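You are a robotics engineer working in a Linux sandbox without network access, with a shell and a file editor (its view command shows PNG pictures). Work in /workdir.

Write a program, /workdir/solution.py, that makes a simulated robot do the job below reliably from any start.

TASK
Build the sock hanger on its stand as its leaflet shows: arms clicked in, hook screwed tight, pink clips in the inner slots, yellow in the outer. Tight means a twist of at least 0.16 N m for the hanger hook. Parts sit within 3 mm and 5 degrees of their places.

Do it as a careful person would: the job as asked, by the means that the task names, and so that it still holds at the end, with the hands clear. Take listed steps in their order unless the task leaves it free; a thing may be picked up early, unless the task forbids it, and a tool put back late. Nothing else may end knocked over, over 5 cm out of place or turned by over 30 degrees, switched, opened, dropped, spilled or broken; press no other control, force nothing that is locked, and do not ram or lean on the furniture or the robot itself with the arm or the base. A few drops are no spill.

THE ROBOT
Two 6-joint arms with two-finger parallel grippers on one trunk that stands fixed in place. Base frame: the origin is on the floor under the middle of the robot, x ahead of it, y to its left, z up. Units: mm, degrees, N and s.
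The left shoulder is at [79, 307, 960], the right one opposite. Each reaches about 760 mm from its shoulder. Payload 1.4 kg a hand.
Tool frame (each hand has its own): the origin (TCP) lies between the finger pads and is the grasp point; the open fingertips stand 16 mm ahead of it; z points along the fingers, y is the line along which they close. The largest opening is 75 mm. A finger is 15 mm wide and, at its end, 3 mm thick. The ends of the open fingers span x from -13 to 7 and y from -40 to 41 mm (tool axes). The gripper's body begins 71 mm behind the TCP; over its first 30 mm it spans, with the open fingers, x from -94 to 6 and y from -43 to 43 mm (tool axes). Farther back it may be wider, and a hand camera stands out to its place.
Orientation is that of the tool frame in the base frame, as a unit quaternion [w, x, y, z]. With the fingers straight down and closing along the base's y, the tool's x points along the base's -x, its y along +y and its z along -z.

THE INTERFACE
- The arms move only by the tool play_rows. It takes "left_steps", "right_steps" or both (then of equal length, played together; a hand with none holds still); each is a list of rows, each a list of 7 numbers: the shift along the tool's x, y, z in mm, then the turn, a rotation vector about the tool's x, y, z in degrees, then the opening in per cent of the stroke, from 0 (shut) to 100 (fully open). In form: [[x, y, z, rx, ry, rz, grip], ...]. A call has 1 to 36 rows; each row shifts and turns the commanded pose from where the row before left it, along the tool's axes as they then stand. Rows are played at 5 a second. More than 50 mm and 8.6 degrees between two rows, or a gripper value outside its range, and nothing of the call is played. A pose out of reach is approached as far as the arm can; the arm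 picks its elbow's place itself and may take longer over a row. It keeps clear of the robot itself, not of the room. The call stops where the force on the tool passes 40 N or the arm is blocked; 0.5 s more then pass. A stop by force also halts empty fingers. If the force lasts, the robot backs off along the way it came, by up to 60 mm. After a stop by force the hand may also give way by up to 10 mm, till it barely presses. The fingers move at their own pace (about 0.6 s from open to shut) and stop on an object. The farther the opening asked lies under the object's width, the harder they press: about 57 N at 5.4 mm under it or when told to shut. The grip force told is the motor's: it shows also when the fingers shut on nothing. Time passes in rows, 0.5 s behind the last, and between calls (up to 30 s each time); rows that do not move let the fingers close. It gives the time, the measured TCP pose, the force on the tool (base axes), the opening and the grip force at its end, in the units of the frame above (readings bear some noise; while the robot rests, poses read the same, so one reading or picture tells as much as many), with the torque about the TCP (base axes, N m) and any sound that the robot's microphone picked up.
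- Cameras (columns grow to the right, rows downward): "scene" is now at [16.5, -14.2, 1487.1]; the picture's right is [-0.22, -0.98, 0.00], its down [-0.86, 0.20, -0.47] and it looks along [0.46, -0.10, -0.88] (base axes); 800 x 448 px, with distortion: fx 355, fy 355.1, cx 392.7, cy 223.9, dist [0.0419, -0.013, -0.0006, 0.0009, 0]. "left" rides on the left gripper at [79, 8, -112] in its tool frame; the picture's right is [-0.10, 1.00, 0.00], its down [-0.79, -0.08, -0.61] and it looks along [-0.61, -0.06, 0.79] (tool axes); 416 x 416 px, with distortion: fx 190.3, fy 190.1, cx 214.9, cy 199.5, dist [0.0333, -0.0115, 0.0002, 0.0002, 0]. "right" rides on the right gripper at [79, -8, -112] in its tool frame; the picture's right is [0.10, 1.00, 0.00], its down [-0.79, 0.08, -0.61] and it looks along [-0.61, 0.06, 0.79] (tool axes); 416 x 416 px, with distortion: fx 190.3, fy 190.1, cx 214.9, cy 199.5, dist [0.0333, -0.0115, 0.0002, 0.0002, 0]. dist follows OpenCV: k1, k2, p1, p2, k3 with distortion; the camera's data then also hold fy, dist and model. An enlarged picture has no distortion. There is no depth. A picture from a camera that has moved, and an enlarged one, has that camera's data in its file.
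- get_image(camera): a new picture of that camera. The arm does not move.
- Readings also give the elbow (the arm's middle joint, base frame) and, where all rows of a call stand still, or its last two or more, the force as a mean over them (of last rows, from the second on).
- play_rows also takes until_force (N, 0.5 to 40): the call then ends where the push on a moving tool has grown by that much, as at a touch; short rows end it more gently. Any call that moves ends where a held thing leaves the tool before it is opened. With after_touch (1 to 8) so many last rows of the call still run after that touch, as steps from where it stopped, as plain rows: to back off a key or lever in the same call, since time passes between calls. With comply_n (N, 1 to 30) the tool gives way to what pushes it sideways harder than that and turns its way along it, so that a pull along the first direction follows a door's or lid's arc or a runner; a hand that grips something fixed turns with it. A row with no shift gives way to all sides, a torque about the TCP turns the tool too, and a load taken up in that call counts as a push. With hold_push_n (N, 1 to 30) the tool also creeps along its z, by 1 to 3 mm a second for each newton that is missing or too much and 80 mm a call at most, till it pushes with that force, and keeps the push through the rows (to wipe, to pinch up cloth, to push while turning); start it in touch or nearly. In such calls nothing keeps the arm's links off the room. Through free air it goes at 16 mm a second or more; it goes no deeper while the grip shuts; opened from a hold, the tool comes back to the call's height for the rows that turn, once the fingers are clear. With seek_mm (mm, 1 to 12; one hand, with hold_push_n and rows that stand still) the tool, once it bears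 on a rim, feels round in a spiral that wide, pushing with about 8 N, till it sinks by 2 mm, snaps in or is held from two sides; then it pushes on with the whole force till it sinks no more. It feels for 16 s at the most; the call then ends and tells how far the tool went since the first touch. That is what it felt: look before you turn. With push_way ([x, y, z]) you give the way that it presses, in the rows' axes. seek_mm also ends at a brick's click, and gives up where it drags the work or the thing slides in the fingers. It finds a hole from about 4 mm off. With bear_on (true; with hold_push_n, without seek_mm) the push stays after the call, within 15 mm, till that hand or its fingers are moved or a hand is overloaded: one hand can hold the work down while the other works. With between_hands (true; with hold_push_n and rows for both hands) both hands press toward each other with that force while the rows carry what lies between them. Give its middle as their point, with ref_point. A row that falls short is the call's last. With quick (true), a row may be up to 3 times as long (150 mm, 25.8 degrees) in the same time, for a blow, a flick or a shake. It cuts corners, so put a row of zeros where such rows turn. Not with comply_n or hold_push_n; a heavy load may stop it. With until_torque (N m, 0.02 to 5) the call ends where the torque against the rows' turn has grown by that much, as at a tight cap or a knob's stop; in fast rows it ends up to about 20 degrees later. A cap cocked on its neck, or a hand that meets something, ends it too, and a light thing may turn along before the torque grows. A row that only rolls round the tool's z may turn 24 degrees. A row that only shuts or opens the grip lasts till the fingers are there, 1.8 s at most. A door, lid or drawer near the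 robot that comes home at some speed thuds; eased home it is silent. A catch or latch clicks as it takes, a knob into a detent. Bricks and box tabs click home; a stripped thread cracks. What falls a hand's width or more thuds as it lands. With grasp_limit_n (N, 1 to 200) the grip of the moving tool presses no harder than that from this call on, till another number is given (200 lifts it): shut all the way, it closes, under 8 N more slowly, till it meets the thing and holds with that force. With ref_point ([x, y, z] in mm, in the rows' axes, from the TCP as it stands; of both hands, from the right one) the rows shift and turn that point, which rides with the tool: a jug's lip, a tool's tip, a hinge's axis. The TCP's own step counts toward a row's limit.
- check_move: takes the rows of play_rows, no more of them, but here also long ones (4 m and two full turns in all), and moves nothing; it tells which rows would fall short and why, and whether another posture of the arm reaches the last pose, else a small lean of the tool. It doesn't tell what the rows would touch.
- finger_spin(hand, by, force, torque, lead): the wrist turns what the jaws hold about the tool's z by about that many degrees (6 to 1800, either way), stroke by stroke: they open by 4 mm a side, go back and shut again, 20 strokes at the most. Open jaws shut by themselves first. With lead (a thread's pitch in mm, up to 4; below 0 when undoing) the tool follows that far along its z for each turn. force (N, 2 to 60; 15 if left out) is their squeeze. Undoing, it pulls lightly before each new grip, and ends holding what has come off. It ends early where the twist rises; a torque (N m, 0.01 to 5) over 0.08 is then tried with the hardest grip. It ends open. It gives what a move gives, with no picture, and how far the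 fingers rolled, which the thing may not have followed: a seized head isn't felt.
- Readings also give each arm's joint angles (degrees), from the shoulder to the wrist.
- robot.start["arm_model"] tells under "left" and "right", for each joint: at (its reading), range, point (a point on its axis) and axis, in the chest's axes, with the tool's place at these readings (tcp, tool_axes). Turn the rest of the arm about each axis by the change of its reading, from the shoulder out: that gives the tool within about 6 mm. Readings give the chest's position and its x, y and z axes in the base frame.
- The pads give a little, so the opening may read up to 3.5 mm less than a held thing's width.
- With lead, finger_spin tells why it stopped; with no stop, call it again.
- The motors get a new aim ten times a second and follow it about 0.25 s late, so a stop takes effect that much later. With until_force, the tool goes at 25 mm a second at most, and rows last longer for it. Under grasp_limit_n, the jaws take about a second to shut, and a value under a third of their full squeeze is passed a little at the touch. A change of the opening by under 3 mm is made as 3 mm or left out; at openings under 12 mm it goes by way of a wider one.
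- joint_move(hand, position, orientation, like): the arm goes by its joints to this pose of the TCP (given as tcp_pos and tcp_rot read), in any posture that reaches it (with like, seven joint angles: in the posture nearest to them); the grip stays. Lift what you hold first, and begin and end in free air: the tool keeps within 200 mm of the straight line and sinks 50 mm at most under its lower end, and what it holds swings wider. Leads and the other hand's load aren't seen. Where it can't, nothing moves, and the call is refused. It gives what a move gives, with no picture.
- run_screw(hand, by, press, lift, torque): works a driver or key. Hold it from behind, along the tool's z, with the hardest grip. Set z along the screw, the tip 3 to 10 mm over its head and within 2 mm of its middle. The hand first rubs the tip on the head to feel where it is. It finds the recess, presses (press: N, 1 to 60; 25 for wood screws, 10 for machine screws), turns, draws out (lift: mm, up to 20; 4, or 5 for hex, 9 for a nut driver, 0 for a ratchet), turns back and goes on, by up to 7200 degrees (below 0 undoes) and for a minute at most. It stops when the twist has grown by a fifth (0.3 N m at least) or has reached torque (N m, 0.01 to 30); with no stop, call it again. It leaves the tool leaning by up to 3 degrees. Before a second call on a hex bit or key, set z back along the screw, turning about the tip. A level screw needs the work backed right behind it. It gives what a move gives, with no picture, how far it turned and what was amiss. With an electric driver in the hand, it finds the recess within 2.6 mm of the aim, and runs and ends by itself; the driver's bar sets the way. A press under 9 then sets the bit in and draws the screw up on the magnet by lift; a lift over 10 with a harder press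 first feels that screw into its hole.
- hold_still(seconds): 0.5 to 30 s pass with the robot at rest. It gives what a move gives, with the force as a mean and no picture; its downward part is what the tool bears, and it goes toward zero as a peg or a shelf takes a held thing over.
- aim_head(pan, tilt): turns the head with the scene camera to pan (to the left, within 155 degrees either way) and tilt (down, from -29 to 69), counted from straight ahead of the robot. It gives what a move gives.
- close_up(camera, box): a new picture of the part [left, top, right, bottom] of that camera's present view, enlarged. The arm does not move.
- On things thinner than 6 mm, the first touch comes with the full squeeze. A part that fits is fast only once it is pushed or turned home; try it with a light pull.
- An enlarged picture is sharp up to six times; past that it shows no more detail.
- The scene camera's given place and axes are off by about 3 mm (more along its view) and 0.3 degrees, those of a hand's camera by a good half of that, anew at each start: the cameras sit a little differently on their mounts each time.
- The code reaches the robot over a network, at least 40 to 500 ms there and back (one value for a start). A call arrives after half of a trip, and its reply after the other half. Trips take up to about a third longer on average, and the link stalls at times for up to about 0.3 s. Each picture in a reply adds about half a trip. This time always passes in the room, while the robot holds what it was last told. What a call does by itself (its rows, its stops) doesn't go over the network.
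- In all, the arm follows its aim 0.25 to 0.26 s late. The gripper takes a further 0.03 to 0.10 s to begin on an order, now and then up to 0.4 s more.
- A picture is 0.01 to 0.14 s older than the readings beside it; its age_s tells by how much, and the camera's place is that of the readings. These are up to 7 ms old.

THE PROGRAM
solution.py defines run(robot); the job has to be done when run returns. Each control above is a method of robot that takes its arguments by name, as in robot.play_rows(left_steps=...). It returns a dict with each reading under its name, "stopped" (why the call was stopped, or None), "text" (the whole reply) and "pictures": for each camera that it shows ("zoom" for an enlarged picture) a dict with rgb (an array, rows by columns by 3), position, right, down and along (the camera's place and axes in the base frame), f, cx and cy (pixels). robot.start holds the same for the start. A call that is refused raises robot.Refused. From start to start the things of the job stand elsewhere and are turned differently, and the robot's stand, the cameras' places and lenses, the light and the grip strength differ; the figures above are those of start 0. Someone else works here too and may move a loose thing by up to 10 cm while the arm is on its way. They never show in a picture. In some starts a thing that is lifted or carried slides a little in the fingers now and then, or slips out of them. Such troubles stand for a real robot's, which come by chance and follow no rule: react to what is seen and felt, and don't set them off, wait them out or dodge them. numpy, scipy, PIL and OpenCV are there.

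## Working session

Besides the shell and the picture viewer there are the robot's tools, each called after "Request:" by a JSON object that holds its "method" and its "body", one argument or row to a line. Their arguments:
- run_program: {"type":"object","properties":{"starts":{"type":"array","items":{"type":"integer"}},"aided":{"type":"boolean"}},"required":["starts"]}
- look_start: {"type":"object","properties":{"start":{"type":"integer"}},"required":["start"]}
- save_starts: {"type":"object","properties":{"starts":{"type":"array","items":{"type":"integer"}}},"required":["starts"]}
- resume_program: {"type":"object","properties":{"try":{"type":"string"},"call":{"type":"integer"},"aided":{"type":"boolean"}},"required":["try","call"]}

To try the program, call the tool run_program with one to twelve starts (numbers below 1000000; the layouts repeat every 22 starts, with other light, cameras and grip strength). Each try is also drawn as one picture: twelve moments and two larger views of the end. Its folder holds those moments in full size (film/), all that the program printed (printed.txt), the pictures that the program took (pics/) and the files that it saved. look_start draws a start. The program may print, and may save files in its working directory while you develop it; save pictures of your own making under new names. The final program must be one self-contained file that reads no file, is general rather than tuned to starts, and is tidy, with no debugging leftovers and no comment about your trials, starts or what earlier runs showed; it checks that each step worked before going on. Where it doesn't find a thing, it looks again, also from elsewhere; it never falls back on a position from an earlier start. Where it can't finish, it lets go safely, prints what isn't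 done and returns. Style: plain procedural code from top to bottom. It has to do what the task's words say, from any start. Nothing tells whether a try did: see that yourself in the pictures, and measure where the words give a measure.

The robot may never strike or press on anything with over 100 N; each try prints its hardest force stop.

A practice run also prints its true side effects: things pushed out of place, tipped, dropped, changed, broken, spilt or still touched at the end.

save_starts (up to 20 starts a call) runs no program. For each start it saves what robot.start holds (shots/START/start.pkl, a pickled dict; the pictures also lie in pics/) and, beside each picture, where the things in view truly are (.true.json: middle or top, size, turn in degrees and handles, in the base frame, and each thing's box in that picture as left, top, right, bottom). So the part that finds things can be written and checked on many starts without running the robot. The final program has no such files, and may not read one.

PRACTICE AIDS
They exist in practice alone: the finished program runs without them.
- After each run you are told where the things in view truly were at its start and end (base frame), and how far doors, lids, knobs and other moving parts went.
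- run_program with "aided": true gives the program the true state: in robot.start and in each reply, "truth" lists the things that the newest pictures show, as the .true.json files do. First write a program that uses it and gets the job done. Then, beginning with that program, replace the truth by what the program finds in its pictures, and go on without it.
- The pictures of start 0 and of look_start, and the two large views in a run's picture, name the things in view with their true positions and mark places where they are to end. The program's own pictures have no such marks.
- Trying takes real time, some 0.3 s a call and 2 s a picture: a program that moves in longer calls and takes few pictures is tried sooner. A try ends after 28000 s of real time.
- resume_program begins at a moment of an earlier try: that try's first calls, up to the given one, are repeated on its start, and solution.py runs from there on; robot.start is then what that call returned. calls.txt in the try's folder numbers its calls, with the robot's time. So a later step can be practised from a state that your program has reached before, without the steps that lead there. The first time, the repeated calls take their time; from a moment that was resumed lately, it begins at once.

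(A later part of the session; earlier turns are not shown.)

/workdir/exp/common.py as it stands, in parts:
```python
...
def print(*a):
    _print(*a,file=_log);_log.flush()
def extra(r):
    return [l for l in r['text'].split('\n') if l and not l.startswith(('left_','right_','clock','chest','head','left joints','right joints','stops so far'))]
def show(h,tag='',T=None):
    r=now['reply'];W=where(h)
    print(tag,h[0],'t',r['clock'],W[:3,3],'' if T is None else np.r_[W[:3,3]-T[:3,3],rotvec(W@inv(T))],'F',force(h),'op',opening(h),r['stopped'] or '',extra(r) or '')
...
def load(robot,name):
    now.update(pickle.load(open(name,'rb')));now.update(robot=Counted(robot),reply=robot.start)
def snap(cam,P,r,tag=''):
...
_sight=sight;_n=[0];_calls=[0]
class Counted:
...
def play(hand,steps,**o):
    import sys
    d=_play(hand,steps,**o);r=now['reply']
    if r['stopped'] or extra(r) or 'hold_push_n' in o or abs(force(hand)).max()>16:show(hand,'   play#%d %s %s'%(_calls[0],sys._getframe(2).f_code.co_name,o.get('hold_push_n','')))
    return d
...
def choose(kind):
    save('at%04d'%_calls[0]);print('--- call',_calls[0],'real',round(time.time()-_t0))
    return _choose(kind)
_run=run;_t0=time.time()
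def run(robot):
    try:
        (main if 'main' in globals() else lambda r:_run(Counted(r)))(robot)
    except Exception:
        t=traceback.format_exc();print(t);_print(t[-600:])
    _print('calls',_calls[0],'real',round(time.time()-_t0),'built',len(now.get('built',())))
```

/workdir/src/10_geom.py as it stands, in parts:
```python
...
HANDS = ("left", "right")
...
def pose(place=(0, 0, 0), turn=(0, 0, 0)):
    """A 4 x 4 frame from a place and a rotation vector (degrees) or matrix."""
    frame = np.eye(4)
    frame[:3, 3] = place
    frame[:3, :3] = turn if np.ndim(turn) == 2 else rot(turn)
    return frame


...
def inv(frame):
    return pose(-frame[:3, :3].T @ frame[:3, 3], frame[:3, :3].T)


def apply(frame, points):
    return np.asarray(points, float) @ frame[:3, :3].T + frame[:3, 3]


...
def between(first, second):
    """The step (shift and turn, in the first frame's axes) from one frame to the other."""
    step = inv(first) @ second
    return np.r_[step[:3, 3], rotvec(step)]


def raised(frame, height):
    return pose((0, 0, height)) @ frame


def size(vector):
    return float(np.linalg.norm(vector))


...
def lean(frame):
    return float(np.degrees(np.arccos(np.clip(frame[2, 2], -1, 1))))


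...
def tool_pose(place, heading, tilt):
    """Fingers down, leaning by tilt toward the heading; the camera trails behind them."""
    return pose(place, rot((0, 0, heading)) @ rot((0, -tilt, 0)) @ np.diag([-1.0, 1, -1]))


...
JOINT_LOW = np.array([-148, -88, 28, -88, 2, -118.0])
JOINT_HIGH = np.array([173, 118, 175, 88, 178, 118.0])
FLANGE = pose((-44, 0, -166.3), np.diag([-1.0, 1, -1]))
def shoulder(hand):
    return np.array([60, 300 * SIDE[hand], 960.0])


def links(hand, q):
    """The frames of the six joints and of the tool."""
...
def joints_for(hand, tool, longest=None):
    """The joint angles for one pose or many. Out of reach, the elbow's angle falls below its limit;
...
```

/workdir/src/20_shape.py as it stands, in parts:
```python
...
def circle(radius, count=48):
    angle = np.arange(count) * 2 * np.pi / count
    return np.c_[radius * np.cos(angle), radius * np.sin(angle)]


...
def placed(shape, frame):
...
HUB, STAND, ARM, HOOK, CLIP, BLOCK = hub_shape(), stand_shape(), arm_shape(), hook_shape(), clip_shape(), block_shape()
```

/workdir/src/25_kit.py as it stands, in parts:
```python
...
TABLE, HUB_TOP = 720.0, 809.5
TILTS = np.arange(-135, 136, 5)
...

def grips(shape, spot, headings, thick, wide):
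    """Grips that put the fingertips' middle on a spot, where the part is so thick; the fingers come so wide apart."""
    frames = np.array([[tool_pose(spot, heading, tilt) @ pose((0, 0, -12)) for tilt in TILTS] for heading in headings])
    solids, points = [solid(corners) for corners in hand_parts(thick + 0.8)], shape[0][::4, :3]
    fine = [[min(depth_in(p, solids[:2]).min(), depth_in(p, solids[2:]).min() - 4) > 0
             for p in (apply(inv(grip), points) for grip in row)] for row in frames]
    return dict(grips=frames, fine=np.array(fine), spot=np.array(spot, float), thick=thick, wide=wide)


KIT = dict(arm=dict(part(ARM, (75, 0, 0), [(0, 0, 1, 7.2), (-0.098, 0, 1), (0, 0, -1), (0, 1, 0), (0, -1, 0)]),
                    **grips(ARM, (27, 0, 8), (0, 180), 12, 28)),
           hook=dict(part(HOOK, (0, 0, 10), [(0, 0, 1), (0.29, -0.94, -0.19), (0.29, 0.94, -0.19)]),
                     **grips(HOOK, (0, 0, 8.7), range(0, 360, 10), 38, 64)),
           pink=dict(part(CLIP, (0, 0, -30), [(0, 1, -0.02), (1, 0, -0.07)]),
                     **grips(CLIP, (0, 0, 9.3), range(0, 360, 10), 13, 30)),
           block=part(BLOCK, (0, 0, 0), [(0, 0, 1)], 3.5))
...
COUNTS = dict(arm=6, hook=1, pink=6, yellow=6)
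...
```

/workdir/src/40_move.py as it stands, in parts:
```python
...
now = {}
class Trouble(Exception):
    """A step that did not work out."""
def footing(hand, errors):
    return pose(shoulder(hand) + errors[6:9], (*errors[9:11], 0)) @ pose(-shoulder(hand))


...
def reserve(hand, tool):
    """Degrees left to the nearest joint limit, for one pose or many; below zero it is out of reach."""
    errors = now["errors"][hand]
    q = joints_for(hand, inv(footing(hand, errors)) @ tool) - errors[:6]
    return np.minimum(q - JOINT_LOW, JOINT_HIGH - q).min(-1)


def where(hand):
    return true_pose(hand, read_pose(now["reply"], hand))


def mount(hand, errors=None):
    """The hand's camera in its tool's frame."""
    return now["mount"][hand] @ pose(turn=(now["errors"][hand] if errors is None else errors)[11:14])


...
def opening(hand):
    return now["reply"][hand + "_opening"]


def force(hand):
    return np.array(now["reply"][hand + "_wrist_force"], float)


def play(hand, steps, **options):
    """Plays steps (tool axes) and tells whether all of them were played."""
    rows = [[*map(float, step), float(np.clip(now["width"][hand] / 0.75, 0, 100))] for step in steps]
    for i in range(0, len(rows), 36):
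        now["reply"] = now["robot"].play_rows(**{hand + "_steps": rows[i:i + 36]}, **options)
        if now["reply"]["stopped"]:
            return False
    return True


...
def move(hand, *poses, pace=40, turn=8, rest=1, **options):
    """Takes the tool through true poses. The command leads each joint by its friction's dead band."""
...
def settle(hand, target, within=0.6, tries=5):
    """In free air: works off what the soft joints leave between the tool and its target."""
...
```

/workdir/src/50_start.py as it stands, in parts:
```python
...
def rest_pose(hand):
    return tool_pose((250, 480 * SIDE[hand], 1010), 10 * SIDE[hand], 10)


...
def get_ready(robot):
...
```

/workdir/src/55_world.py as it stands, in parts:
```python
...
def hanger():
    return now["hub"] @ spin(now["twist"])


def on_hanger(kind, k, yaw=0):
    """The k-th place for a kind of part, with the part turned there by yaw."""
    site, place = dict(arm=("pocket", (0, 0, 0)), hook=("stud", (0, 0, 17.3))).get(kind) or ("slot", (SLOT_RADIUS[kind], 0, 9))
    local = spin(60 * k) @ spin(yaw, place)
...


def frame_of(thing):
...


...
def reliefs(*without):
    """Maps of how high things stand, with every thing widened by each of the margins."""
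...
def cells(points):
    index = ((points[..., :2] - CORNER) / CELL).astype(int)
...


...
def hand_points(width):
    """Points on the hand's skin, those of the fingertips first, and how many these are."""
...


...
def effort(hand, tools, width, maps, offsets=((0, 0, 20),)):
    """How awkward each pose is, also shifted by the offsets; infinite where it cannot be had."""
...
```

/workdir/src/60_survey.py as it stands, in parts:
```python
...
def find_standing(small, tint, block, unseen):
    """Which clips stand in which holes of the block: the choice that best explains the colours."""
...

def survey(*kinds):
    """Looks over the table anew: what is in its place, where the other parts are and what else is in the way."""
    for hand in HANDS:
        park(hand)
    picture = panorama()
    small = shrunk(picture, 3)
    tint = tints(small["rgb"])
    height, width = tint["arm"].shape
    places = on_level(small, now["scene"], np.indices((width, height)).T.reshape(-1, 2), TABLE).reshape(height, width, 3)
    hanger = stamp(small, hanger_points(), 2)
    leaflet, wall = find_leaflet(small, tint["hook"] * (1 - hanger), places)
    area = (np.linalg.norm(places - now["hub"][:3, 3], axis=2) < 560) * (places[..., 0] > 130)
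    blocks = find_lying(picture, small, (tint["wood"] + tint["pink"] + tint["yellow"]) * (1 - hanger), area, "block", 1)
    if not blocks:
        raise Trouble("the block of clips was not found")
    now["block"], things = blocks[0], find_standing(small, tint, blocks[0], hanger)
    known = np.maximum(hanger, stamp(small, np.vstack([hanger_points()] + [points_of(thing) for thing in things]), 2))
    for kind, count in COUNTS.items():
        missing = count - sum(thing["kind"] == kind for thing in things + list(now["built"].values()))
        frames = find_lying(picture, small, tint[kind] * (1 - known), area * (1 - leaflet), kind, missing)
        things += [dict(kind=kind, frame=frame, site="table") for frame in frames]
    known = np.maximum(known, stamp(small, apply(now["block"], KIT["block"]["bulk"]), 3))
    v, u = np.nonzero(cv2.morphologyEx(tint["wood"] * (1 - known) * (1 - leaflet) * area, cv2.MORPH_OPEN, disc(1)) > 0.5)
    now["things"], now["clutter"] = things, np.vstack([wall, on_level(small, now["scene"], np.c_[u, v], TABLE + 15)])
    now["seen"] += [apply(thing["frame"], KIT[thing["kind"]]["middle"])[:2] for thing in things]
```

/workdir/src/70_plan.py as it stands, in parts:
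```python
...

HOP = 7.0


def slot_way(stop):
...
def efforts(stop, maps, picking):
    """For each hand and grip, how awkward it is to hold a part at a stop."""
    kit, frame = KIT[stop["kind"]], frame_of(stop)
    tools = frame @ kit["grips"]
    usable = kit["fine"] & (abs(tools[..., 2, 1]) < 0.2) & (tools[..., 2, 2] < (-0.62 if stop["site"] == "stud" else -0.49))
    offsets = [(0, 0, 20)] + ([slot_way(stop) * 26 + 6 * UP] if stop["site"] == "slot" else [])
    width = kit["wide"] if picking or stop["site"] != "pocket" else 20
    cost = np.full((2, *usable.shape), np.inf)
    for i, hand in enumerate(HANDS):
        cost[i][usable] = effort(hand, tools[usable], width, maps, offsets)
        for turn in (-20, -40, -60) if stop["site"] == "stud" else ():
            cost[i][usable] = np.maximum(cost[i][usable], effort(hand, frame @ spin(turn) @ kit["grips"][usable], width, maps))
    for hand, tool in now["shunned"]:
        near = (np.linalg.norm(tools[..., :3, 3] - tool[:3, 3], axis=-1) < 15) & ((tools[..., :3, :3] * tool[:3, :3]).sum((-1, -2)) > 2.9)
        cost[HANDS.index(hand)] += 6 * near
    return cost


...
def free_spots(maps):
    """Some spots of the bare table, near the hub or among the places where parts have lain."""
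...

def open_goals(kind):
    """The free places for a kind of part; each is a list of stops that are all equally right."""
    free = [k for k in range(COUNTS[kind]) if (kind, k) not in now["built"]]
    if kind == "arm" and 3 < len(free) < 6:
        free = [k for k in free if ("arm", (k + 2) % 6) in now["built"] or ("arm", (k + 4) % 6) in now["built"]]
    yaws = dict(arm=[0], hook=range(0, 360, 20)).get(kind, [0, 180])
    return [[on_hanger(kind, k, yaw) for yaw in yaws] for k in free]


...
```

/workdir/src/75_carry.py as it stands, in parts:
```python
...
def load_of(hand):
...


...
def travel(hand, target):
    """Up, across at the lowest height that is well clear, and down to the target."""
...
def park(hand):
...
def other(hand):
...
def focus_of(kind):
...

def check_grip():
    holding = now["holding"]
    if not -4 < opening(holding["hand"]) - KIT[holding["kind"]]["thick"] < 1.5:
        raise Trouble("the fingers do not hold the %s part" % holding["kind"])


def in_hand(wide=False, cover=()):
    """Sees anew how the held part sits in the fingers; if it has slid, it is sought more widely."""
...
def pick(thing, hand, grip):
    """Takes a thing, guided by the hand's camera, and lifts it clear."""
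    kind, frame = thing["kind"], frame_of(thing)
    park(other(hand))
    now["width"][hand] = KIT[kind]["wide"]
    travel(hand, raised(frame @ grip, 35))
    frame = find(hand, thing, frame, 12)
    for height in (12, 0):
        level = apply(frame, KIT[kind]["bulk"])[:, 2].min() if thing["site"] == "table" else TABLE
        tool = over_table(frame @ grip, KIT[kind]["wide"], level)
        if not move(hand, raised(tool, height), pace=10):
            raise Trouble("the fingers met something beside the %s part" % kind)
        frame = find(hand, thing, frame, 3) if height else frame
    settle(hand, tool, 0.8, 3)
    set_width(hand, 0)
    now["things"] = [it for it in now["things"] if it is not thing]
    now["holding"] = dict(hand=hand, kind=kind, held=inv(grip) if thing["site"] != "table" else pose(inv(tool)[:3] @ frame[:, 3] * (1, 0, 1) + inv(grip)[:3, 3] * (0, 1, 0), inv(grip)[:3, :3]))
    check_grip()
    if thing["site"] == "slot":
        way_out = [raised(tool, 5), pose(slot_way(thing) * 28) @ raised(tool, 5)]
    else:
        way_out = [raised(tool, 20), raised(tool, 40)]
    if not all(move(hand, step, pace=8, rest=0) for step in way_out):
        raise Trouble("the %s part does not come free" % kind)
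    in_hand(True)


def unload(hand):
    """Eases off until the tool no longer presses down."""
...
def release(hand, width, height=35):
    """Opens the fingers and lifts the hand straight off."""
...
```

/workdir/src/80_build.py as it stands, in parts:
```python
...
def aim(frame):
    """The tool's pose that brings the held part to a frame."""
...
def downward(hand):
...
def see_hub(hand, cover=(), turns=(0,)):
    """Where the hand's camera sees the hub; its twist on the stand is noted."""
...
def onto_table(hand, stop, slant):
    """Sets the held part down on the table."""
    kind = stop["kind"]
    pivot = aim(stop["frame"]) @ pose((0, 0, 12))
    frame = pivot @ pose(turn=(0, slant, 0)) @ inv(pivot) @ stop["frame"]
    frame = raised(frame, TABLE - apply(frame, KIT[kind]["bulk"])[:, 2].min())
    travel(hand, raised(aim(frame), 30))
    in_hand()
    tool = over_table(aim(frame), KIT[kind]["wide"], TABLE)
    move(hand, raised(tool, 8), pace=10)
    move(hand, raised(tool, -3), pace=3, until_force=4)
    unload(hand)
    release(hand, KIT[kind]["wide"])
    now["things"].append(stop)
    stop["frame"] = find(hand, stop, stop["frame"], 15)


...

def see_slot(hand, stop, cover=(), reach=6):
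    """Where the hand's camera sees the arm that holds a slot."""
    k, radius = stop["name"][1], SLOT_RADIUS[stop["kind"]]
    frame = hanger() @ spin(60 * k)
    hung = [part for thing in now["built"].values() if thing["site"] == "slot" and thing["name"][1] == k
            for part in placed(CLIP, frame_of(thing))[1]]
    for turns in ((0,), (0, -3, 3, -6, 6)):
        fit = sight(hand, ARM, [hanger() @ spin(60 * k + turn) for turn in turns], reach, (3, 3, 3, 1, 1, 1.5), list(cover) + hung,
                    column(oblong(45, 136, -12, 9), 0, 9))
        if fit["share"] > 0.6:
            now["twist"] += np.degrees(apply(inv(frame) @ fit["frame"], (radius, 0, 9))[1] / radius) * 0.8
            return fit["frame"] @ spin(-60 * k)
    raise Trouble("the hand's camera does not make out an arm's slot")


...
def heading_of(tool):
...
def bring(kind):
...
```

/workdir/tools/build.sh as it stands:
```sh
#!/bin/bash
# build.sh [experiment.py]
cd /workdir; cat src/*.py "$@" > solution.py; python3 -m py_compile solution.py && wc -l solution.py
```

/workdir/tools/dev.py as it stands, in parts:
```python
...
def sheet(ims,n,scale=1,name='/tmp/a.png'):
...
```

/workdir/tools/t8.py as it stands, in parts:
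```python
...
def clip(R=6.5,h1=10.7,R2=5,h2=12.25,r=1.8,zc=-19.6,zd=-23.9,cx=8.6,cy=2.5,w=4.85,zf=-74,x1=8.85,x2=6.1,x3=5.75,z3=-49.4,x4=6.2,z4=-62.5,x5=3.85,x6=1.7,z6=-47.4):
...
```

Request:
{"method": "run_program", "body": {
  "starts": [0,3]
}}

```text
start 0: the program ran to its end; ended at 32 s after 452 calls; force stops 0; side effects: none; picture: runs/027_start0/film.png
truly, at the start (base frame, mm): hanger arm middle [307.0, 125.0, 738.0], turned -85.0 degrees; pink hanger clip middle [352.0, -205.0, 769.0], turned -112.0 degrees; yellow hanger clip middle [336.0, -246.0, 769.0], turned -112.0 degrees; hanger arm middle [355.0, 129.0, 738.0], turned -85.0 degrees; pink hanger clip middle [377.0, -262.0, 769.0], turned -112.0 degrees; yellow hanger clip middle [393.0, -221.0, 769.0], turned -112.0 degrees; hanger arm middle [402.0, 134.0, 738.0], turned -85.0 degrees; pink hanger clip middle [434.0, -237.0, 769.0], turned -112.0 degrees; yellow hanger clip middle [418.0, -278.0, 769.0], turned -112.0 degrees; hanger arm middle [450.0, 138.0, 738.0], turned -85.0 degrees; pink hanger clip middle [459.0, -294.0, 769.0], turned -112.0 degrees; yellow hanger clip middle [475.0, -253.0, 769.0], turned -112.0 degrees; hanger arm middle [498.0, 143.0, 738.0], turned -85.0 degrees; pink hanger clip middle [516.0, -270.0, 769.0], turned -112.0 degrees; yellow hanger clip middle [500.0, -311.0, 769.0], turned -112.0 degrees; hanger arm middle [546.0, 147.0, 738.0], turned -85.0 degrees
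truly, at the end (base frame, mm): hanger arm middle [307.0, 125.0, 738.0], turned -85.0 degrees; pink hanger clip middle [352.0, -205.0, 769.0], turned -112.0 degrees; yellow hanger clip middle [336.0, -246.0, 769.0], turned -112.0 degrees; hanger arm middle [355.0, 129.0, 738.0], turned -85.0 degrees; pink hanger clip middle [377.0, -262.0, 769.0], turned -112.0 degrees; yellow hanger clip middle [393.0, -221.0, 769.0], turned -112.0 degrees; hanger arm middle [402.0, 134.0, 738.0], turned -85.0 degrees; pink hanger clip middle [434.0, -237.0, 769.0], turned -112.0 degrees; yellow hanger clip middle [418.0, -278.0, 769.0], turned -112.0 degrees; hanger arm middle [450.0, 138.0, 738.0], turned -85.0 degrees; pink hanger clip middle [459.0, -294.0, 769.0], turned -112.0 degrees; yellow hanger clip middle [475.0, -253.0, 769.0], turned -112.0 degrees; hanger arm middle [498.0, 143.0, 738.0], turned -85.0 degrees; pink hanger clip middle [516.0, -270.0, 769.0], turned -112.0 degrees; yellow hanger clip middle [500.0, -311.0, 769.0], turned -112.0 degrees; hanger arm middle [546.0, 147.0, 738.0], turned -85.0 degrees
calls 0 real 43 built 0

start 3: the program ran to its end; ended at 96 s after 452 calls; force stops 0; side effects: none; picture: runs/027_start3/film.png
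truly, at the start (base frame, mm): hanger arm middle [320.0, 313.0, 738.0], turned -117.0 degrees; pink hanger clip middle [308.0, -247.0, 769.0], turned -79.0 degrees; yellow hanger clip middle [316.0, -291.0, 769.0], turned -79.0 degrees; hanger arm middle [363.0, 291.0, 738.0], turned -117.0 degrees; pink hanger clip middle [360.0, -282.0, 769.0], turned -79.0 degrees; yellow hanger clip middle [352.0, -239.0, 769.0], turned -79.0 degrees; hanger arm middle [405.0, 269.0, 738.0], turned -117.0 degrees; pink hanger clip middle [395.0, -231.0, 769.0], turned -79.0 degrees; yellow hanger clip middle [403.0, -274.0, 769.0], turned -79.0 degrees; hanger arm middle [470.0, -55.0, 726.0], turned 122.0 degrees; pink hanger clip middle [446.0, -266.0, 769.0], turned -79.0 degrees; yellow hanger clip middle [438.0, -223.0, 769.0], turned -79.0 degrees; hanger arm middle [491.0, 225.0, 738.0], turned -117.0 degrees; pink hanger clip middle [481.0, -215.0, 769.0], turned -79.0 degrees; yellow hanger clip middle [489.0, -258.0, 769.0], turned -79.0 degrees; hanger arm middle [533.0, 203.0, 738.0], turned -117.0 degrees
truly, at the end (base frame, mm): hanger arm middle [320.0, 313.0, 738.0], turned -117.0 degrees; pink hanger clip middle [308.0, -247.0, 769.0], turned -79.0 degrees; yellow hanger clip middle [316.0, -291.0, 769.0], turned -79.0 degrees; hanger arm middle [363.0, 291.0, 738.0], turned -117.0 degrees; pink hanger clip middle [360.0, -282.0, 769.0], turned -79.0 degrees; yellow hanger clip middle [352.0, -239.0, 769.0], turned -79.0 degrees; hanger arm middle [405.0, 269.0, 738.0], turned -117.0 degrees; pink hanger clip middle [395.0, -231.0, 769.0], turned -79.0 degrees; yellow hanger clip middle [403.0, -274.0, 769.0], turned -79.0 degrees; hanger arm middle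 [470.0, -55.0, 726.0], turned 122.0 degrees; pink hanger clip middle [446.0, -266.0, 769.0], turned -79.0 degrees; yellow hanger clip middle [438.0, -223.0, 769.0], turned -79.0 degrees; hanger arm middle [491.0, 225.0, 738.0], turned -117.0 degrees; pink hanger clip middle [481.0, -215.0, 769.0], turned -79.0 degrees; yellow hanger clip middle [489.0, -258.0, 769.0], turned -79.0 degrees; hanger arm middle [533.0, 203.0, 738.0], turned -117.0 degrees
calls 0 real 65 built 0
```

```bash
cd /workdir && python3 - <<'EOF'
import pickle,re,collections
o=pickle.load(open('runs/027_start0/probe.pkl','rb'))+pickle.load(open('runs/027_start3/probe.pkl','rb'))
c=collections.Counter(re.sub(r'[-\d.]+','#',t)[:230] for _,t in o)
for k,v in c.most_common(9):print(v,k)
print([t for _,t in o if 'body' in t][0])
EOF
```

```text
830 every row is in reach
48 left hand would fall short: row # (row #: the arm would meet the robot's body; short by # mm and # degrees; no clear posture reaches the last pose from here; it does with the tool turned by [#, #, #] degrees about the base axes)
9 left hand would fall short: row #, # (row #: the arm would meet the robot's body; short by # mm and # degrees; no clear posture reaches the last pose from here)
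9 left hand would fall short: row #, # (row #: the arm would meet the robot's body; short by # mm and # degrees; no clear posture reaches the last pose from here; it does with the tool turned by [#, #, #] degrees about the base axes
2 left hand would fall short: row # (row #: the arm would meet the robot's body; short by # mm and # degrees; no clear posture reaches the last pose from here)
1 left hand would fall short: row # (row #: the arm would meet the other arm; short by # mm and # degrees; no clear posture reaches the last pose from here; it does with the tool turned by [#, #, #] degrees about the base axes)
1 left hand would fall short: row # (row #: the arm would meet the robot's body; short by # mm and # degrees; another posture of the arm reaches the last pose)
left hand would fall short: row 6 (row 6: the arm would meet the robot's body; short by 13.0 mm and 4.0 degrees; no clear posture reaches the last pose from here; it does with the tool turned by [6.0, 13.0, 4.0] degrees about the base axes)
```

```bash
cd /workdir && cat > tools/b2.py <<'EOF'
exec(open('/workdir/tools/dev.py').read())
import re
o=pickle.load(open('runs/027_start0/probe.pkl','rb'))+pickle.load(open('runs/027_start3/probe.pkl','rb'))
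T=np.array([P[-1] for P,t in o]);bad=np.array(['body' in t for _,t in o])
def pts(T):
    q=joints_for('left',T);L=links('left',q)
    return dict(w=L[5][:3,3],j4=L[3][:3,3],cam=apply(T,(79,0,-112)),mid=(L[5][:3,3]+L[3][:3,3])/2,body=apply(T,(-44,0,-100)),el=L[2][:3,3],q=q)
D=[pts(t) for t in T]
im=np.full((800,1500,3),255,np.uint8)
for k,name in enumerate(('w','j4','cam')):
    for d,b in zip(D,bad):
        p=d[name];cv2.circle(im,(int(k*500+p[0]+50),int(450-p[1])),3 if b else 2,(255,0,0) if b else (0,0,255),-1)
    cv2.circle(im,(k*500+50,450),5,(0,0,0),-1)
    for x in(100,200,300):cv2.line(im,(k*500+50+x,0),(k*500+50+x,800),(180,180,180))
    for y in(-200,-100,0,100,200,300):cv2.line(im,(0,450-y),(1500,450-y),(180,180,180))
sheet([im],1)
for d,b,(P,t) in sorted(zip(D,bad,o),key=lambda e:-e[0]['w'][0]):
    if b and d['w'][0]>150:print(d['w'].round(),d['j4'].round(),d['cam'].round(),d['q'].round(),re.findall(r'short by ([\d.]+)',t))
EOF
python3 tools/b2.py | head -30
```

```text
[288. 303. 895.] [324. 303. 959.] [218. 406. 945.] [ -1.  31. 137.  41. 127. -47.] ['6.0']
[256. -74. 913.] [256. -73. 987.] [ 156. -115.  833.] [ 62.  48.  92.  39. 102.  84.] ['39.0']
[ 246. -107.  912.] [242. -97. 986.] [143. -70. 835.] [65. 51. 86. 35. 98. 45.] ['46.0']
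[244. -75. 943.] [ 238.  -63. 1016.] [159.  -5. 866.] [64. 42. 96. 32. 95. 24.] ['6.0']
[241. 389. 965.] [ 244.  391. 1039.] [146. 307. 917.] [-26.   3. 148.  32.  89.  14.] ['5.0']
[238. 149. 971.] [ 209.  174. 1035.] [182. 144. 849.] [ 40.   2. 151.  -4. 118.  38.] ['6.0']
[233. 390. 958.] [ 209.  378. 1027.] [149. 346. 863.] [-28.  -2. 157.   4.  90.   0.] ['8.0']
[232. 328. 905.] [188. 321. 964.] [169. 332. 787.] [ -9.  16. 169. -43.  82. -10.] ['15.0']
[229. 190. 935.] [273. 162. 987.] [ 214.  302. 1009.] [ 33.  23. 139.  63. 130. -32.] ['8.0']
[226.  -7. 905.] [209.  25. 970.] [243.  55. 787.] [ 62.  35. 125.  -9.  65. -37.] ['25.0']
[226. 213. 921.] [223. 214. 995.] [235. 330. 856.] [ 28.  11. 156.  11.  85. -67.] ['5.0']
[225. 344. 922.] [193. 335. 989.] [149. 365. 814.] [-15.   5. 167. -19.  75. -27.] ['39.0']
[224. 239. 904.] [185. 253. 966.] [155. 260. 791.] [ 21.  16. 168. -38.  92.   3.] ['33.0']
[ 222. -158.  963.] [ 218. -147. 1036.] [267. -59. 884.] [ 71.  54.  67.  49.  82. -43.] ['22.0']
[221. 279. 949.] [ 221.  279. 1023.] [236. 391. 877.] [  8.  -2. 159.  24.  81. -90.] ['14.0']
[221. 287. 920.] [216. 288. 994.] [245. 418. 941.] [  5.   6. 162.   8. 123. -97.] ['4.0']
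[220. 137. 990.] [ 222.  134. 1063.] [164.  37. 918.] [ 46.   4. 140.  39.  98. 106.] ['10.0']
[219. 234. 926.] [ 212.  237. 1000.] [146. 322. 856.] [ 23.   6. 160.   7.  87. -27.] ['31.0']
[219.  34. 966.] [ 219.   34. 1040.] [313.  97. 893.] [ 59.  22. 123.  35.  81. -87.] ['19.0']
[212. -87. 923.] [215. -94. 997.] [311.   2. 906.] [ 69.  47.  90.  48. 105. -69.] ['9.0']
[210. 411. 938.] [ 205.  407. 1012.] [324. 343. 914.] [-37.   5. 156.  14.  78. 113.] ['3.0']
[208. -76. 970.] [ 214.  -91. 1043.] [180. -94. 840.] [ 68.  42.  89.  61. 141. 106.] ['20.0']
[ 206.  346. 1071.] [ 185.  340. 1141.] [129. 284. 980.] [-18. -31. 145.  49.  97.  20.] ['18.0']
[ 205. -153.  904.] [ 194. -119.  968.] [203. -74. 795.] [ 72.  54.  85.  12.  82. -14.] ['30.0']
[198. -87. 923.] [191. -67. 994.] [144. -87. 800.] [ 70.  42. 102.  20. 129.  65.] ['9.0']
[ 198. -135.  926.] [ 190. -111.  996.] [ 130. -118.  811.] [ 72.  49.  88.  23. 119.  53.] ['11.0']
[ 198. -142.  947.] [ 185. -102. 1008.] [193. -74. 831.] [ 73.  46.  91.   9.  82. -11.] ['35.0']
[196. 269. 915.] [199. 269. 989.] [207. 402. 896.] [ 13.   6. 166.  11. 106. -82.] ['30.0']
[196. 356. 914.] [183. 351. 987.] [145. 415. 805.] [-22.   5. 168.  -4.  61. -69.] ['36.0']
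[196. -41. 986.] [ 196.  -43. 1060.] [244.  74. 936.] [ 68.  30. 105.  47.  91. -44.] ['18.0']
```

View /tmp/a.png

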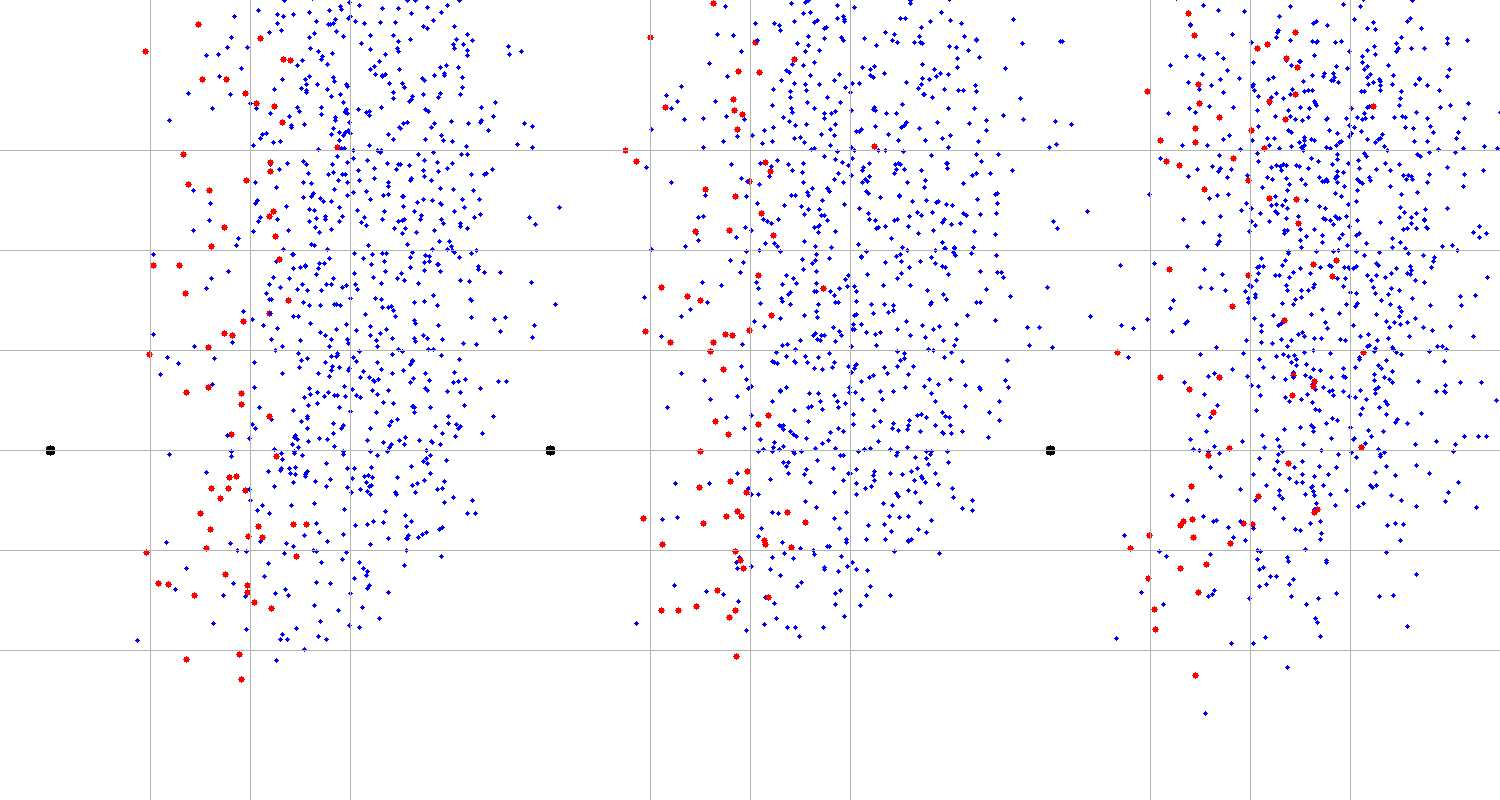

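```bash
cd /workdir && cat >> tools/b2.py <<'EOF'
print('=====')
def seg(p,a,b):
    t=np.clip((p-a)@(b-a)/((b-a)@(b-a)),0,1);return size(p-a-t*(b-a))
F=np.array([[d['w'][0],d['j4'][0],d['cam'][0],seg(d['cam'],d['el'],d['j4']),seg(d['cam'],shoulder('left'),d['el'])] for d in D])
for f,b,d in zip(F,bad,D):
    if b and f[0]>225 and f[2]>165:print(f.round(),d['q'].round())
ok=(F[:,0]>240)&(F[:,2]>180)
print(ok.sum(),(ok&bad).sum(),np.sort(F[ok&~bad,3])[:12].round(),np.sort(F[ok&~bad,4])[:12].round())
EOF
python3 tools/b2.py | sed -n '/=====/,$p'; grep -n "3[0-9][0-9] " runs/026_start3/calls.txt | sed -n '60,70p'; python3 - <<'EOF'
exec(open('/workdir/tools/dev.py').read())
now.update(pickle.load(open('/workdir/runs/026_start3/at0348.pkl','rb')))
thing,hand,G,stop,slant=choose('hook')
T=stop['frame']@G;print(slant,stop['frame'][:3,3],lean(stop['frame']),joints_for(hand,T))
pivot=T@pose((0,0,12))
for s in(slant,-slant):print(s,joints_for(hand,pivot@pose(turn=(0,s,0))@inv(pivot)@T))
EOF
```

```text
=====
[288. 324. 218. 145. 174.] [ -1.  31. 137.  41. 127. -47.]
[226. 209. 243. 188. 348.] [ 62.  35. 125.  -9.  65. -37.]
[226. 223. 235. 181. 206.] [ 28.  11. 156.  11.  85. -67.]
[229. 273. 214. 128. 126.] [ 33.  23. 139.  63. 130. -32.]
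[232. 188. 169. 179. 208.] [ -9.  16. 169. -43.  82. -10.]
[238. 209. 182. 189. 227.] [ 40.   2. 151.  -4. 118.  38.]
657 1 [106. 108. 108. 109. 109. 111. 111. 111. 111. 111. 113. 113.] [118. 118. 123. 126. 127. 128. 129. 129. 130. 133. 135. 136.]
359:359 566.9 s play_rows
360:360 568.3 s play_rows
361:361 569.6 s play_rows
362:362 569.9 s close_up
363:363 571.6 s play_rows
364:364 576.6 s play_rows
365:365 577.5 s play_rows
366:366 577.6 s close_up
367:367 578.7 s play_rows
368:368 580.0 s play_rows
369:369 581.7 s play_rows
20 [ 320. -120.  720.] 0.0 [ 55.95  73.71  71.88  74.99 122.18 -31.87]
20 [ 57.61  99.18  37.44 107.15 129.31 -17.34]
-20 [ 52.07  55.33  93.98  51.84 111.79 -43.81]
```

```bash
cd /workdir && python3 - <<'EOF'
def sub(p,a,b,n=1):
    s=open(p).read();assert s.count(a)>=1,(p,a);open(p,'w').write(s.replace(a,b))
sub('src/80_build.py','pose(turn=(0, slant, 0))','pose(turn=(0, -slant, 0))')
sub('src/40_move.py','''    """Degrees left to the nearest joint limit, for one pose or many; below zero it is out of reach."""
    errors = now["errors"][hand]
    q = joints_for(hand, inv(footing(hand, errors)) @ tool) - errors[:6]
    return np.minimum(q - JOINT_LOW, JOINT_HIGH - q).min(-1)''','''    """Degrees left to a joint's limit or mm to the trunk, for one pose or many; below zero it is out of reach."""
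    errors = now["errors"][hand]
    q = joints_for(hand, inv(footing(hand, errors)) @ tool) - errors[:6]
    ahead = np.minimum((tool @ inv(FLANGE))[..., 0, 3] - 245, (tool @ mount(hand))[..., 0, 3] - 185)
    return np.minimum(np.minimum(q - JOINT_LOW, JOINT_HIGH - q).min(-1), ahead)''')
sub('src/40_move.py','''        if now["reply"]["stopped"]:''','''        if now["reply"]["stopped"] or "out of reach" in now["reply"]["text"]:''')
EOF
cat > tools/sub.py <<'EOF'
def sub(p,a,b):
    p='/workdir/src/'+[f for f in __import__('os').listdir('/workdir/src') if f.startswith(p)][0] if p[0].isdigit() else p
    s=open(p).read();assert s.count(a)==1,(p,s.count(a),a);open(p,'w').write(s.replace(a,b))
EOF
cat > exp/r1.py <<'EOF'
def look(hand,tag):
    a=_sight(hand,ARM,[where(hand)@now['holding']['held']],4,(2,2,2,3,3,3),(),focus_of('arm'))['frame']
    h=_sight(hand,HUB,[hanger()],8,(6,6,8,4,4,4),placed(ARM,a)[1])
    print(tag,'arm in hub',between(h['frame'],a@pose((24,0,0)))-(24,0,0,0,0,0),'hub',round(h['share'],2),between(hanger(),h['frame']),'F',force(hand),extra(now['reply']))
def into_pocket(hand, stop):
    travel(hand, raised(aim(stop["frame"]), 24))
    for height in (15, 13.5):
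        arm = in_hand()
        tool = aim(see_hub(hand, placed(ARM, arm)[1]) @ stop["local"])
        settle(hand, raised(tool, height), 0.5)
    print(heading_of(tool),lean(tool),joints_for(hand,tool))
    move(hand, raised(tool, 8), raised(tool, 0), pace=3);look(hand,'in')
    for push in (12, 20, 26, 30):
        play(hand, [np.zeros(6)] * 8, hold_push_n=push, push_way=downward(hand));look(hand,push)
    for a in(-2,-2,2,2,2,2,-2,-2):
        play(hand, [np.r_[0,0,0,0,a/2,0]] * 2+[np.zeros(6)]*2, hold_push_n=28, push_way=downward(hand),ref_point=[0,0,16]);look(hand,a)
def main(robot):
    load(robot,'/workdir/runs/026_start4/at0050.pkl');bring('arm')
EOF
tools/build.sh exp/common.py exp/r1.py
```

```text
1587 solution.py
```

Request:
{"method": "resume_program", "body": {
  "try": "026_start4",
  "call": 50
}}

```text
start 4: the program ran to its end; ended at 156 s after 60 calls; force stops 0; side effects: sh hub is still touched; sh arm0 is still touched; picture: runs/028_start4/film.png
truly, at the start (base frame, mm): hanger arm middle [309.0, 266.0, 738.0], turned -102.0 degrees; pink hanger clip middle [278.0, -187.0, 769.0], turned -89.0 degrees; yellow hanger clip middle [279.0, -231.0, 769.0], turned -89.0 degrees; hanger arm middle [356.0, 256.0, 738.0], turned -102.0 degrees; pink hanger clip middle [323.0, -230.0, 769.0], turned -89.0 degrees; yellow hanger clip middle [322.0, -186.0, 769.0], turned -89.0 degrees; hanger arm middle [403.0, 246.0, 738.0], turned -102.0 degrees; pink hanger clip middle [366.0, -185.0, 769.0], turned -89.0 degrees; yellow hanger clip middle [367.0, -229.0, 769.0], turned -89.0 degrees; hanger arm middle [450.0, 236.0, 738.0], turned -102.0 degrees; pink hanger clip middle [411.0, -228.0, 769.0], turned -89.0 degrees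; yellow hanger clip middle [410.0, -184.0, 769.0], turned -89.0 degrees; hanger arm middle [497.0, 226.0, 738.0], turned -102.0 degrees; pink hanger clip middle [454.0, -183.0, 769.0], turned -89.0 degrees; yellow hanger clip middle [455.0, -227.0, 769.0], turned -89.0 degrees; hanger arm middle [544.0, 216.0, 738.0], turned -102.0 degrees
truly, at the end (base frame, mm): hanger arm middle [572.0, 17.0, 812.0], turned 31.0 degrees; pink hanger clip middle [278.0, -187.0, 769.0], turned -89.0 degrees; yellow hanger clip middle [279.0, -231.0, 769.0], turned -89.0 degrees; hanger arm middle [356.0, 256.0, 738.0], turned -102.0 degrees; pink hanger clip middle [323.0, -230.0, 769.0], turned -89.0 degrees; yellow hanger clip middle [322.0, -186.0, 769.0], turned -89.0 degrees; hanger arm middle [403.0, 246.0, 738.0], turned -102.0 degrees; pink hanger clip middle [366.0, -185.0, 769.0], turned -89.0 degrees; yellow hanger clip middle [367.0, -229.0, 769.0], turned -89.0 degrees; hanger arm middle [450.0, 236.0, 738.0], turned -102.0 degrees; pink hanger clip middle [411.0, -228.0, 769.0], turned -89.0 degrees; yellow hanger clip middle [410.0, -184.0, 769.0], turned -89.0 degrees; hanger arm middle [497.0, 226.0, 738.0], turned -102.0 degrees; pink hanger clip middle [454.0, -183.0, 769.0], turned -89.0 degrees; yellow hanger clip middle [455.0, -227.0, 769.0], turned -89.0 degrees; hanger arm middle [544.0, 216.0, 738.0], turned -102.0 degrees
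calls 60 real 92 built 0
```

```bash
cd /workdir && grep -v "play#" $(ls -d runs/*|tail -1)/log.txt | cut -c1-200
```

```text
--- call 0 real 26
78.1 arm table [329. 347. 738.] left -> pocket ('arm', 0)  [5.9, 0.0, 0.0, 0.1, 1.0, 5.1]
   fit 1 find l 0.96 245 [ 0.81  0.96 -0.53 -1.45 -0.81 -0.27]
   fit 2 find l 0.93 235 [-0.1   0.26 -0.5  -0.29 -0.02 -0.04]
   fit 3 in_hand l 0.95 198 [ 0.06  0.11 -0.62 -0.98 -0.25 -0.2 ]
   fit 4 in_hand l 0.88 182 [-0.    0.13 -0.05  0.36  0.01  0.08]
   fit 5 see_hub l 0.94 195 [ 0.54 -0.82  0.77 -0.21  0.23 -0.24]
   fit 6 in_hand l 0.89 182 [-0.02 -0.02  0.06  0.06 -0.03  0.03]
   fit 7 see_hub l 0.95 201 [ 0.09 -0.2  -0.27 -0.19  0.2   0.14]
-150.0554833353828 155.47317127654227 [  43.9    65.2    46.69   61.22  113.6  -107.68]
in arm in hub [ 0.35 -0.64  0.57  0.92 -0.72 -0.79] hub 0.9 [ 1.13 -0.16  0.39 -1.2   0.42  0.81] F [-1.2  0.8  3. ] []
12 arm in hub [ 0.36 -0.2   0.76 -0.83 -1.02 -0.26] hub 0.92 [ 1.63  0.57 -2.89  0.05  0.42  0.45] F [-1.6 -2.6 13.8] []
20 arm in hub [ 0.4  -0.26  0.86 -0.85 -1.28 -0.1 ] hub 0.91 [ 1.9   0.66 -5.1   0.11  0.82  0.41] F [-6.6 -0.8 21.4] []
26 arm in hub [ 1.81 -0.47  0.78  2.73 -4.04 -0.36] hub 0.88 [ 2.4   1.41 -6.   -2.32  0.51  0.52] F [-12.2   0.8  25.7] []
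30 arm in hub [ 2.11 -0.22  1.03  1.14 -5.01 -0.23] hub 0.87 [  2.01   3.44 -12.06  -0.05   1.32   0.43] F [-12.6  -1.4  29.1] []
-2 arm in hub [ 0.44 -0.22  0.95 -0.51 -2.01  0.34] hub 0.89 [  2.82   2.82 -11.32   0.54   1.57   0.41] F [-16.4  -1.3  27.8] []
-2 arm in hub [ 0.48 -0.31  0.53 -0.68 -0.83  0.48] hub 0.88 [  3.72   3.25 -12.6    0.93   1.61   0.63] F [-16.7  -3.   29.6] []
2 arm in hub [ 0.45 -0.57  0.03  1.62 -0.76  0.28] hub 0.88 [  2.37   4.92 -13.5   -1.15   0.92   0.62] F [-11.7  -4.7  29.8] []
2 arm in hub [ 0.52 -0.41  0.59 -1.05 -2.03  0.03] hub 0.9 [  1.98   4.49 -13.55   0.86   1.54   0.53] F [-12.3  -3.8  30.3] []
2 arm in hub [ 0.6  -0.39  0.41 -0.87 -2.26 -0.01] hub 0.88 [  1.88   3.8  -12.91   0.72   0.85   0.52] F [-10.9  -1.5  29.5] []
2 arm in hub [ 0.36 -0.2   1.48 -1.24 -5.8   0.29] hub 0.91 [  2.31   3.37 -11.58   1.23   3.03   0.24] F [-12.6  -2.8  29.9] []
-2 arm in hub [ 0.44 -0.2   1.11 -1.08 -4.92  0.26] hub 0.91 [ 3.58  2.27 -9.78  0.85  2.06  0.27] F [-16.1  -2.6  28.9] []
-2 arm in hub [ 0.56 -0.24  0.48 -0.53 -3.37  0.67] hub 0.9 [  3.59   3.19 -12.64   0.58   2.55   0.35] F [-17.9  -2.   29.2] []
```

```bash
cd /workdir && python3 - <<'EOF'
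exec(open('/workdir/tools/sub.py').read())
# grips for the arm keep the fingertips 2.8 mm over the bar's underside
sub('25','''def grips(shape, spot, headings, thick, wide):
    """Grips that put the fingertips' middle on a spot, where the part is so thick; the fingers come so wide apart."""
    frames = np.array([[tool_pose(spot, heading, tilt) @ pose((0, 0, -12)) for tilt in TILTS] for heading in headings])
''','''def pinch(spot, heading, tilt):
    """The tool's pose with the fingertips' middle on a spot, but no part of them over 5.5 mm below it."""
    tool = tool_pose(spot, heading, tilt) @ pose((0, 0, -12))
    return raised(tool, max(0, spot[2] - 5.5 - apply(tool, [(5.5, 0, 16), (-6, 0, 16)])[:, 2].min()))


def grips(shape, spot, headings, thick, wide):
    """Grips on a spot where the part is so thick; the fingers come so wide apart."""
    frames = np.array([[pinch(spot, heading, tilt) for tilt in TILTS] for heading in headings])
''')
sub('25','(27, 0, 8), (0, 180)','(27, 0, 8.3), (0, 180)')
sub('25','(0, 0, 8.7), range','(0, 0, 8.2), range')
sub('25','(0, 0, 9.3), range','(0, 0, 8.2), range')
sub('70','''    offsets = [(0, 0, 20)] +''','''    if stop["site"] == "pocket":
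        usable &= (TILTS >= -10) & (TILTS <= 55)
    offsets = [(0, 0, 20)] +''')
sub('70','''        cost[HANDS.index(hand)] += 6 * near
    return cost
''','''        cost[HANDS.index(hand)] += 6 * near
    return cost + stop.get("strain", 0)
''')
sub('70','''    yaws = dict(arm=[0], hook=range(0, 360, 20)).get(kind, [0, 180])
    return [[on_hanger(kind, k, yaw) for yaw in yaws] for k in free]
''','''    if kind == "arm":
        return [[askew(on_hanger(kind, k), roll, yaw) for roll, yaw in SLOP] for k in free]
    return [[on_hanger(kind, k, yaw) for yaw in range(0, 360, 20 if kind == "hook" else 180)] for k in free]
''')
sub('70','''def open_goals(kind):''','''def askew(stop, roll, yaw):
    """A pocket entered a little askew, which its play allows and which gains reach."""
    peg = pose((24, 0, -4))
    local = stop["local"] @ peg @ pose(turn=(roll, 0, yaw)) @ inv(peg)
    return dict(stop, local=local, frame=hanger() @ local, strain=(roll ** 2 + yaw ** 2) / 9)


def open_goals(kind):''')
sub('70','HOP = 7.0\n','''HOP = 7.0
SLOP = [(0, 0)] + [(a * roll, b * yaw) for roll, yaw in ((3, 3), (5, 5), (7, 6)) for a in (1, -1) for b in (1, -1)]
''')
sub('60','''find_standing(small, tint, blocks[0], hanger)
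''','''find_standing(small, tint, blocks[0], hanger)
    things += [thing for thing in now["things"] if "local" in thing]
''')
sub('60','def survey(*kinds):','def survey():')
sub('60','apply(thing["frame"], KIT[thing["kind"]]["middle"])[:2]','apply(frame_of(thing), KIT[thing["kind"]]["middle"])[:2]')

sub('80','''    move(hand, raised(tool, 8), pace=10)
    move(hand, raised(tool, -3), pace=3, until_force=4)
    unload(hand)
''','''    move(hand, raised(tool, 8), pace=10)
    move(hand, raised(tool, -0.5), pace=3)
    unload(hand)
''')
s=open('src/80_build.py').read()
a=s.index('def into_pocket');b=s.index('def see_slot')
s=s[:a]+'''def press(hand, *pushes):
    """Presses down with one force after the other, and tells whether a click was heard."""
    heard = False
    for push in pushes:
        if not heard:
            play(hand, [np.zeros(6)] * 8, hold_push_n=push, push_way=downward(hand))
            heard = "snap" in now["reply"]["text"] or "click" in now["reply"]["text"]
    return heard


def press_with_fingertips(thing):
    """Presses on the root of an arm that stands loose in its pocket."""
    root, maps = thing["local"] @ (25, 0, 9, 1), reliefs()
    ways = [(heading, tilt) for heading in range(0, 360, 15) for tilt in range(10, 55, 10)]
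    pokes = np.array([tool_pose(root[:3], 60 * thing["name"][1] + heading, tilt) @ pose((-5.5, 0, -16)) for heading, tilt in ways])
    habit = [2 * np.sin(np.radians(heading)) ** 2 + (tilt / 40) ** 2 for heading, tilt in ways]
    cost = np.array([effort(hand, raised(hanger() @ pokes, 2), 0, maps) + habit for hand in HANDS])
    i, j = np.unravel_index(cost.argmin(), cost.shape)
    hand = HANDS[i]
    if cost.min() == np.inf:
        return False
    park(other(hand))
    now["width"][hand] = 0
    travel(hand, raised(hanger() @ pokes[j], 15))
    tool = see_hub(hand) @ pokes[j]
    settle(hand, raised(tool, 5))
    heard = press(hand, 10, 26, 30)
    unload(hand)
    move(hand, raised(tool, 30), pace=12)
    return heard


def into_pocket(hand, stop):
    """Lines an arm's peg up with its pocket, lowers it in and presses it home."""
    travel(hand, raised(aim(stop["frame"]), 22))
    for _ in range(4):
        for height in (14.5, 12):
            tool = aim(see_hub(hand, placed(ARM, in_hand())[1]) @ stop["local"])
            settle(hand, raised(tool, height), 0.5)
        move(hand, raised(tool, 7), raised(tool, 0), pace=2.5)
        show(hand, "down", tool)
        press(hand, 10)
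        if where(hand)[2, 3] - tool[2, 3] < 3:
            break
        unload(hand)
        move(hand, raised(tool, 18), pace=6)
    else:
        raise Trouble("an arm does not enter its pocket")
    heard = press(hand, 26, 30)
    unload(hand)
    release(hand, 20)
    arm = now["built"][stop["name"]] = on_hanger(*stop["name"])
    if not (heard or press_with_fingertips(arm) or press_with_fingertips(arm)):
        raise Trouble("an arm does not click in")


'''+s[b:]
s=s.replace('''        for height in (14.5, 12):
            tool = aim(see_hub(hand, placed(ARM, in_hand())[1]) @ stop["local"])
''','''        for height in (14.5, 12):
            hub = see_hub(hand, placed(ARM, in_hand())[1])
            tool = aim(hub @ stop["local"])
''')
a=s.index('def run(robot)')
s=s[:a]+'''def lay_down(hand):
    """Lays what the hand holds on a free spot of the table."""
    maps, load = reliefs(), np.vstack([load_of(hand), hand_points(30)[0]])
    tools = np.array([tool_pose(spot, heading, tilt) for spot in free_spots(maps)[:5] for heading in range(-90, 91, 30) for tilt in (10, 30, 50)])
    tools = np.array([raised(tool, TABLE + 2 - apply(tool, load)[:, 2].min()) for tool in tools])
    cost = effort(hand, tools, 64, maps) + tools[:, 2, 3] / 10 + [100 * (maps[2][cells(apply(tool, load))].max() > TABLE) for tool in tools]
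    tool = tools[cost.argmin()]
    travel(hand, raised(tool, 30))
    move(hand, tool, pace=6)
    unload(hand)
    release(hand, KIT[now["holding"]["kind"]]["wide"])


def free_hands():
    """Sets down what is held and takes both hands out of the way."""
    for hand in HANDS:
        if size(where(hand)[:3, 3] - rest_pose(hand)[:3, 3]) > 40:
            unload(hand)
            if gripping(hand):
                move(hand, raised(where(hand), 25), pace=8)
                lay_down(hand)
            else:
                release(hand, max(opening(hand), 20))
            park(hand)


def build(kind):
    """Brings all parts of a kind to their places; after a setback it looks anew and goes on."""
    setbacks = 0
    while open_goals(kind):
        try:
            bring(kind)
        except Trouble as trouble:
            print("SETBACK", trouble)
            setbacks += 1
            if setbacks > 3:
                raise
            free_hands()
            survey()


def run(robot):
    get_ready(robot)
    survey()
    job()


def job():
    for kind in COUNTS:
        build(kind)
    free_hands()
'''
open('src/80_build.py','w').write(s)
sub('75','''def check_grip():
    holding = now["holding"]
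    if not -4 < opening(holding["hand"]) - KIT[holding["kind"]]["thick"] < 1.5:
        raise Trouble("the fingers do not hold the %s part" % holding["kind"])
''','''def gripping(hand):
    return bool(now["holding"]) and now["holding"]["hand"] == hand and opening(hand) > 2.5


def check_grip():
    holding = now["holding"]
    if not -4 < opening(holding["hand"]) - KIT[holding["kind"]]["thick"] < 1.5:
        raise Trouble("the fingers do not hold the %s part" % holding["kind"])
''')
sub('75','''    now["holding"] = dict(hand=hand, kind=kind, held=inv(grip) if thing["site"] != "table" else pose(inv(tool)[:3] @ frame[:, 3] * (1, 0, 1) + inv(grip)[:3, 3] * (0, 1, 0), inv(grip)[:3, :3]))
''','''    now["holding"] = dict(hand=hand, kind=kind, held=inv(tool) @ frame)
''')
EOF
python3 - <<'EOF'
exec(open('/workdir/tools/sub.py').read())
sub('/workdir/exp/common.py',"now.update(robot=Counted(robot),reply=robot.start)","now.update(robot=Counted(robot),reply=robot.start);_calls[0]=int(name[-8:-4])")
sub('/workdir/exp/common.py',"_print('calls',","_print([l[8:60].strip() for l in open('log.txt') if l.startswith('SETBACK')]);_print('calls',")
sub('/workdir/exp/common.py',"_print(t[-600:])","_print(t[-130:])")
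EOF
cat > tools/resume.sh <<'EOF'
#!/bin/bash
# resume.sh RUN CALL [exp]
cd /workdir; printf "def main(robot):\n    load(robot,'/workdir/runs/$1/at%04d.pkl');job()\n" $2 > /tmp/resume.py; tools/build.sh exp/common.py /tmp/resume.py $3
EOF
chmod +x tools/resume.sh; tools/build.sh exp/common.py
```

```text
1666 solution.py
```

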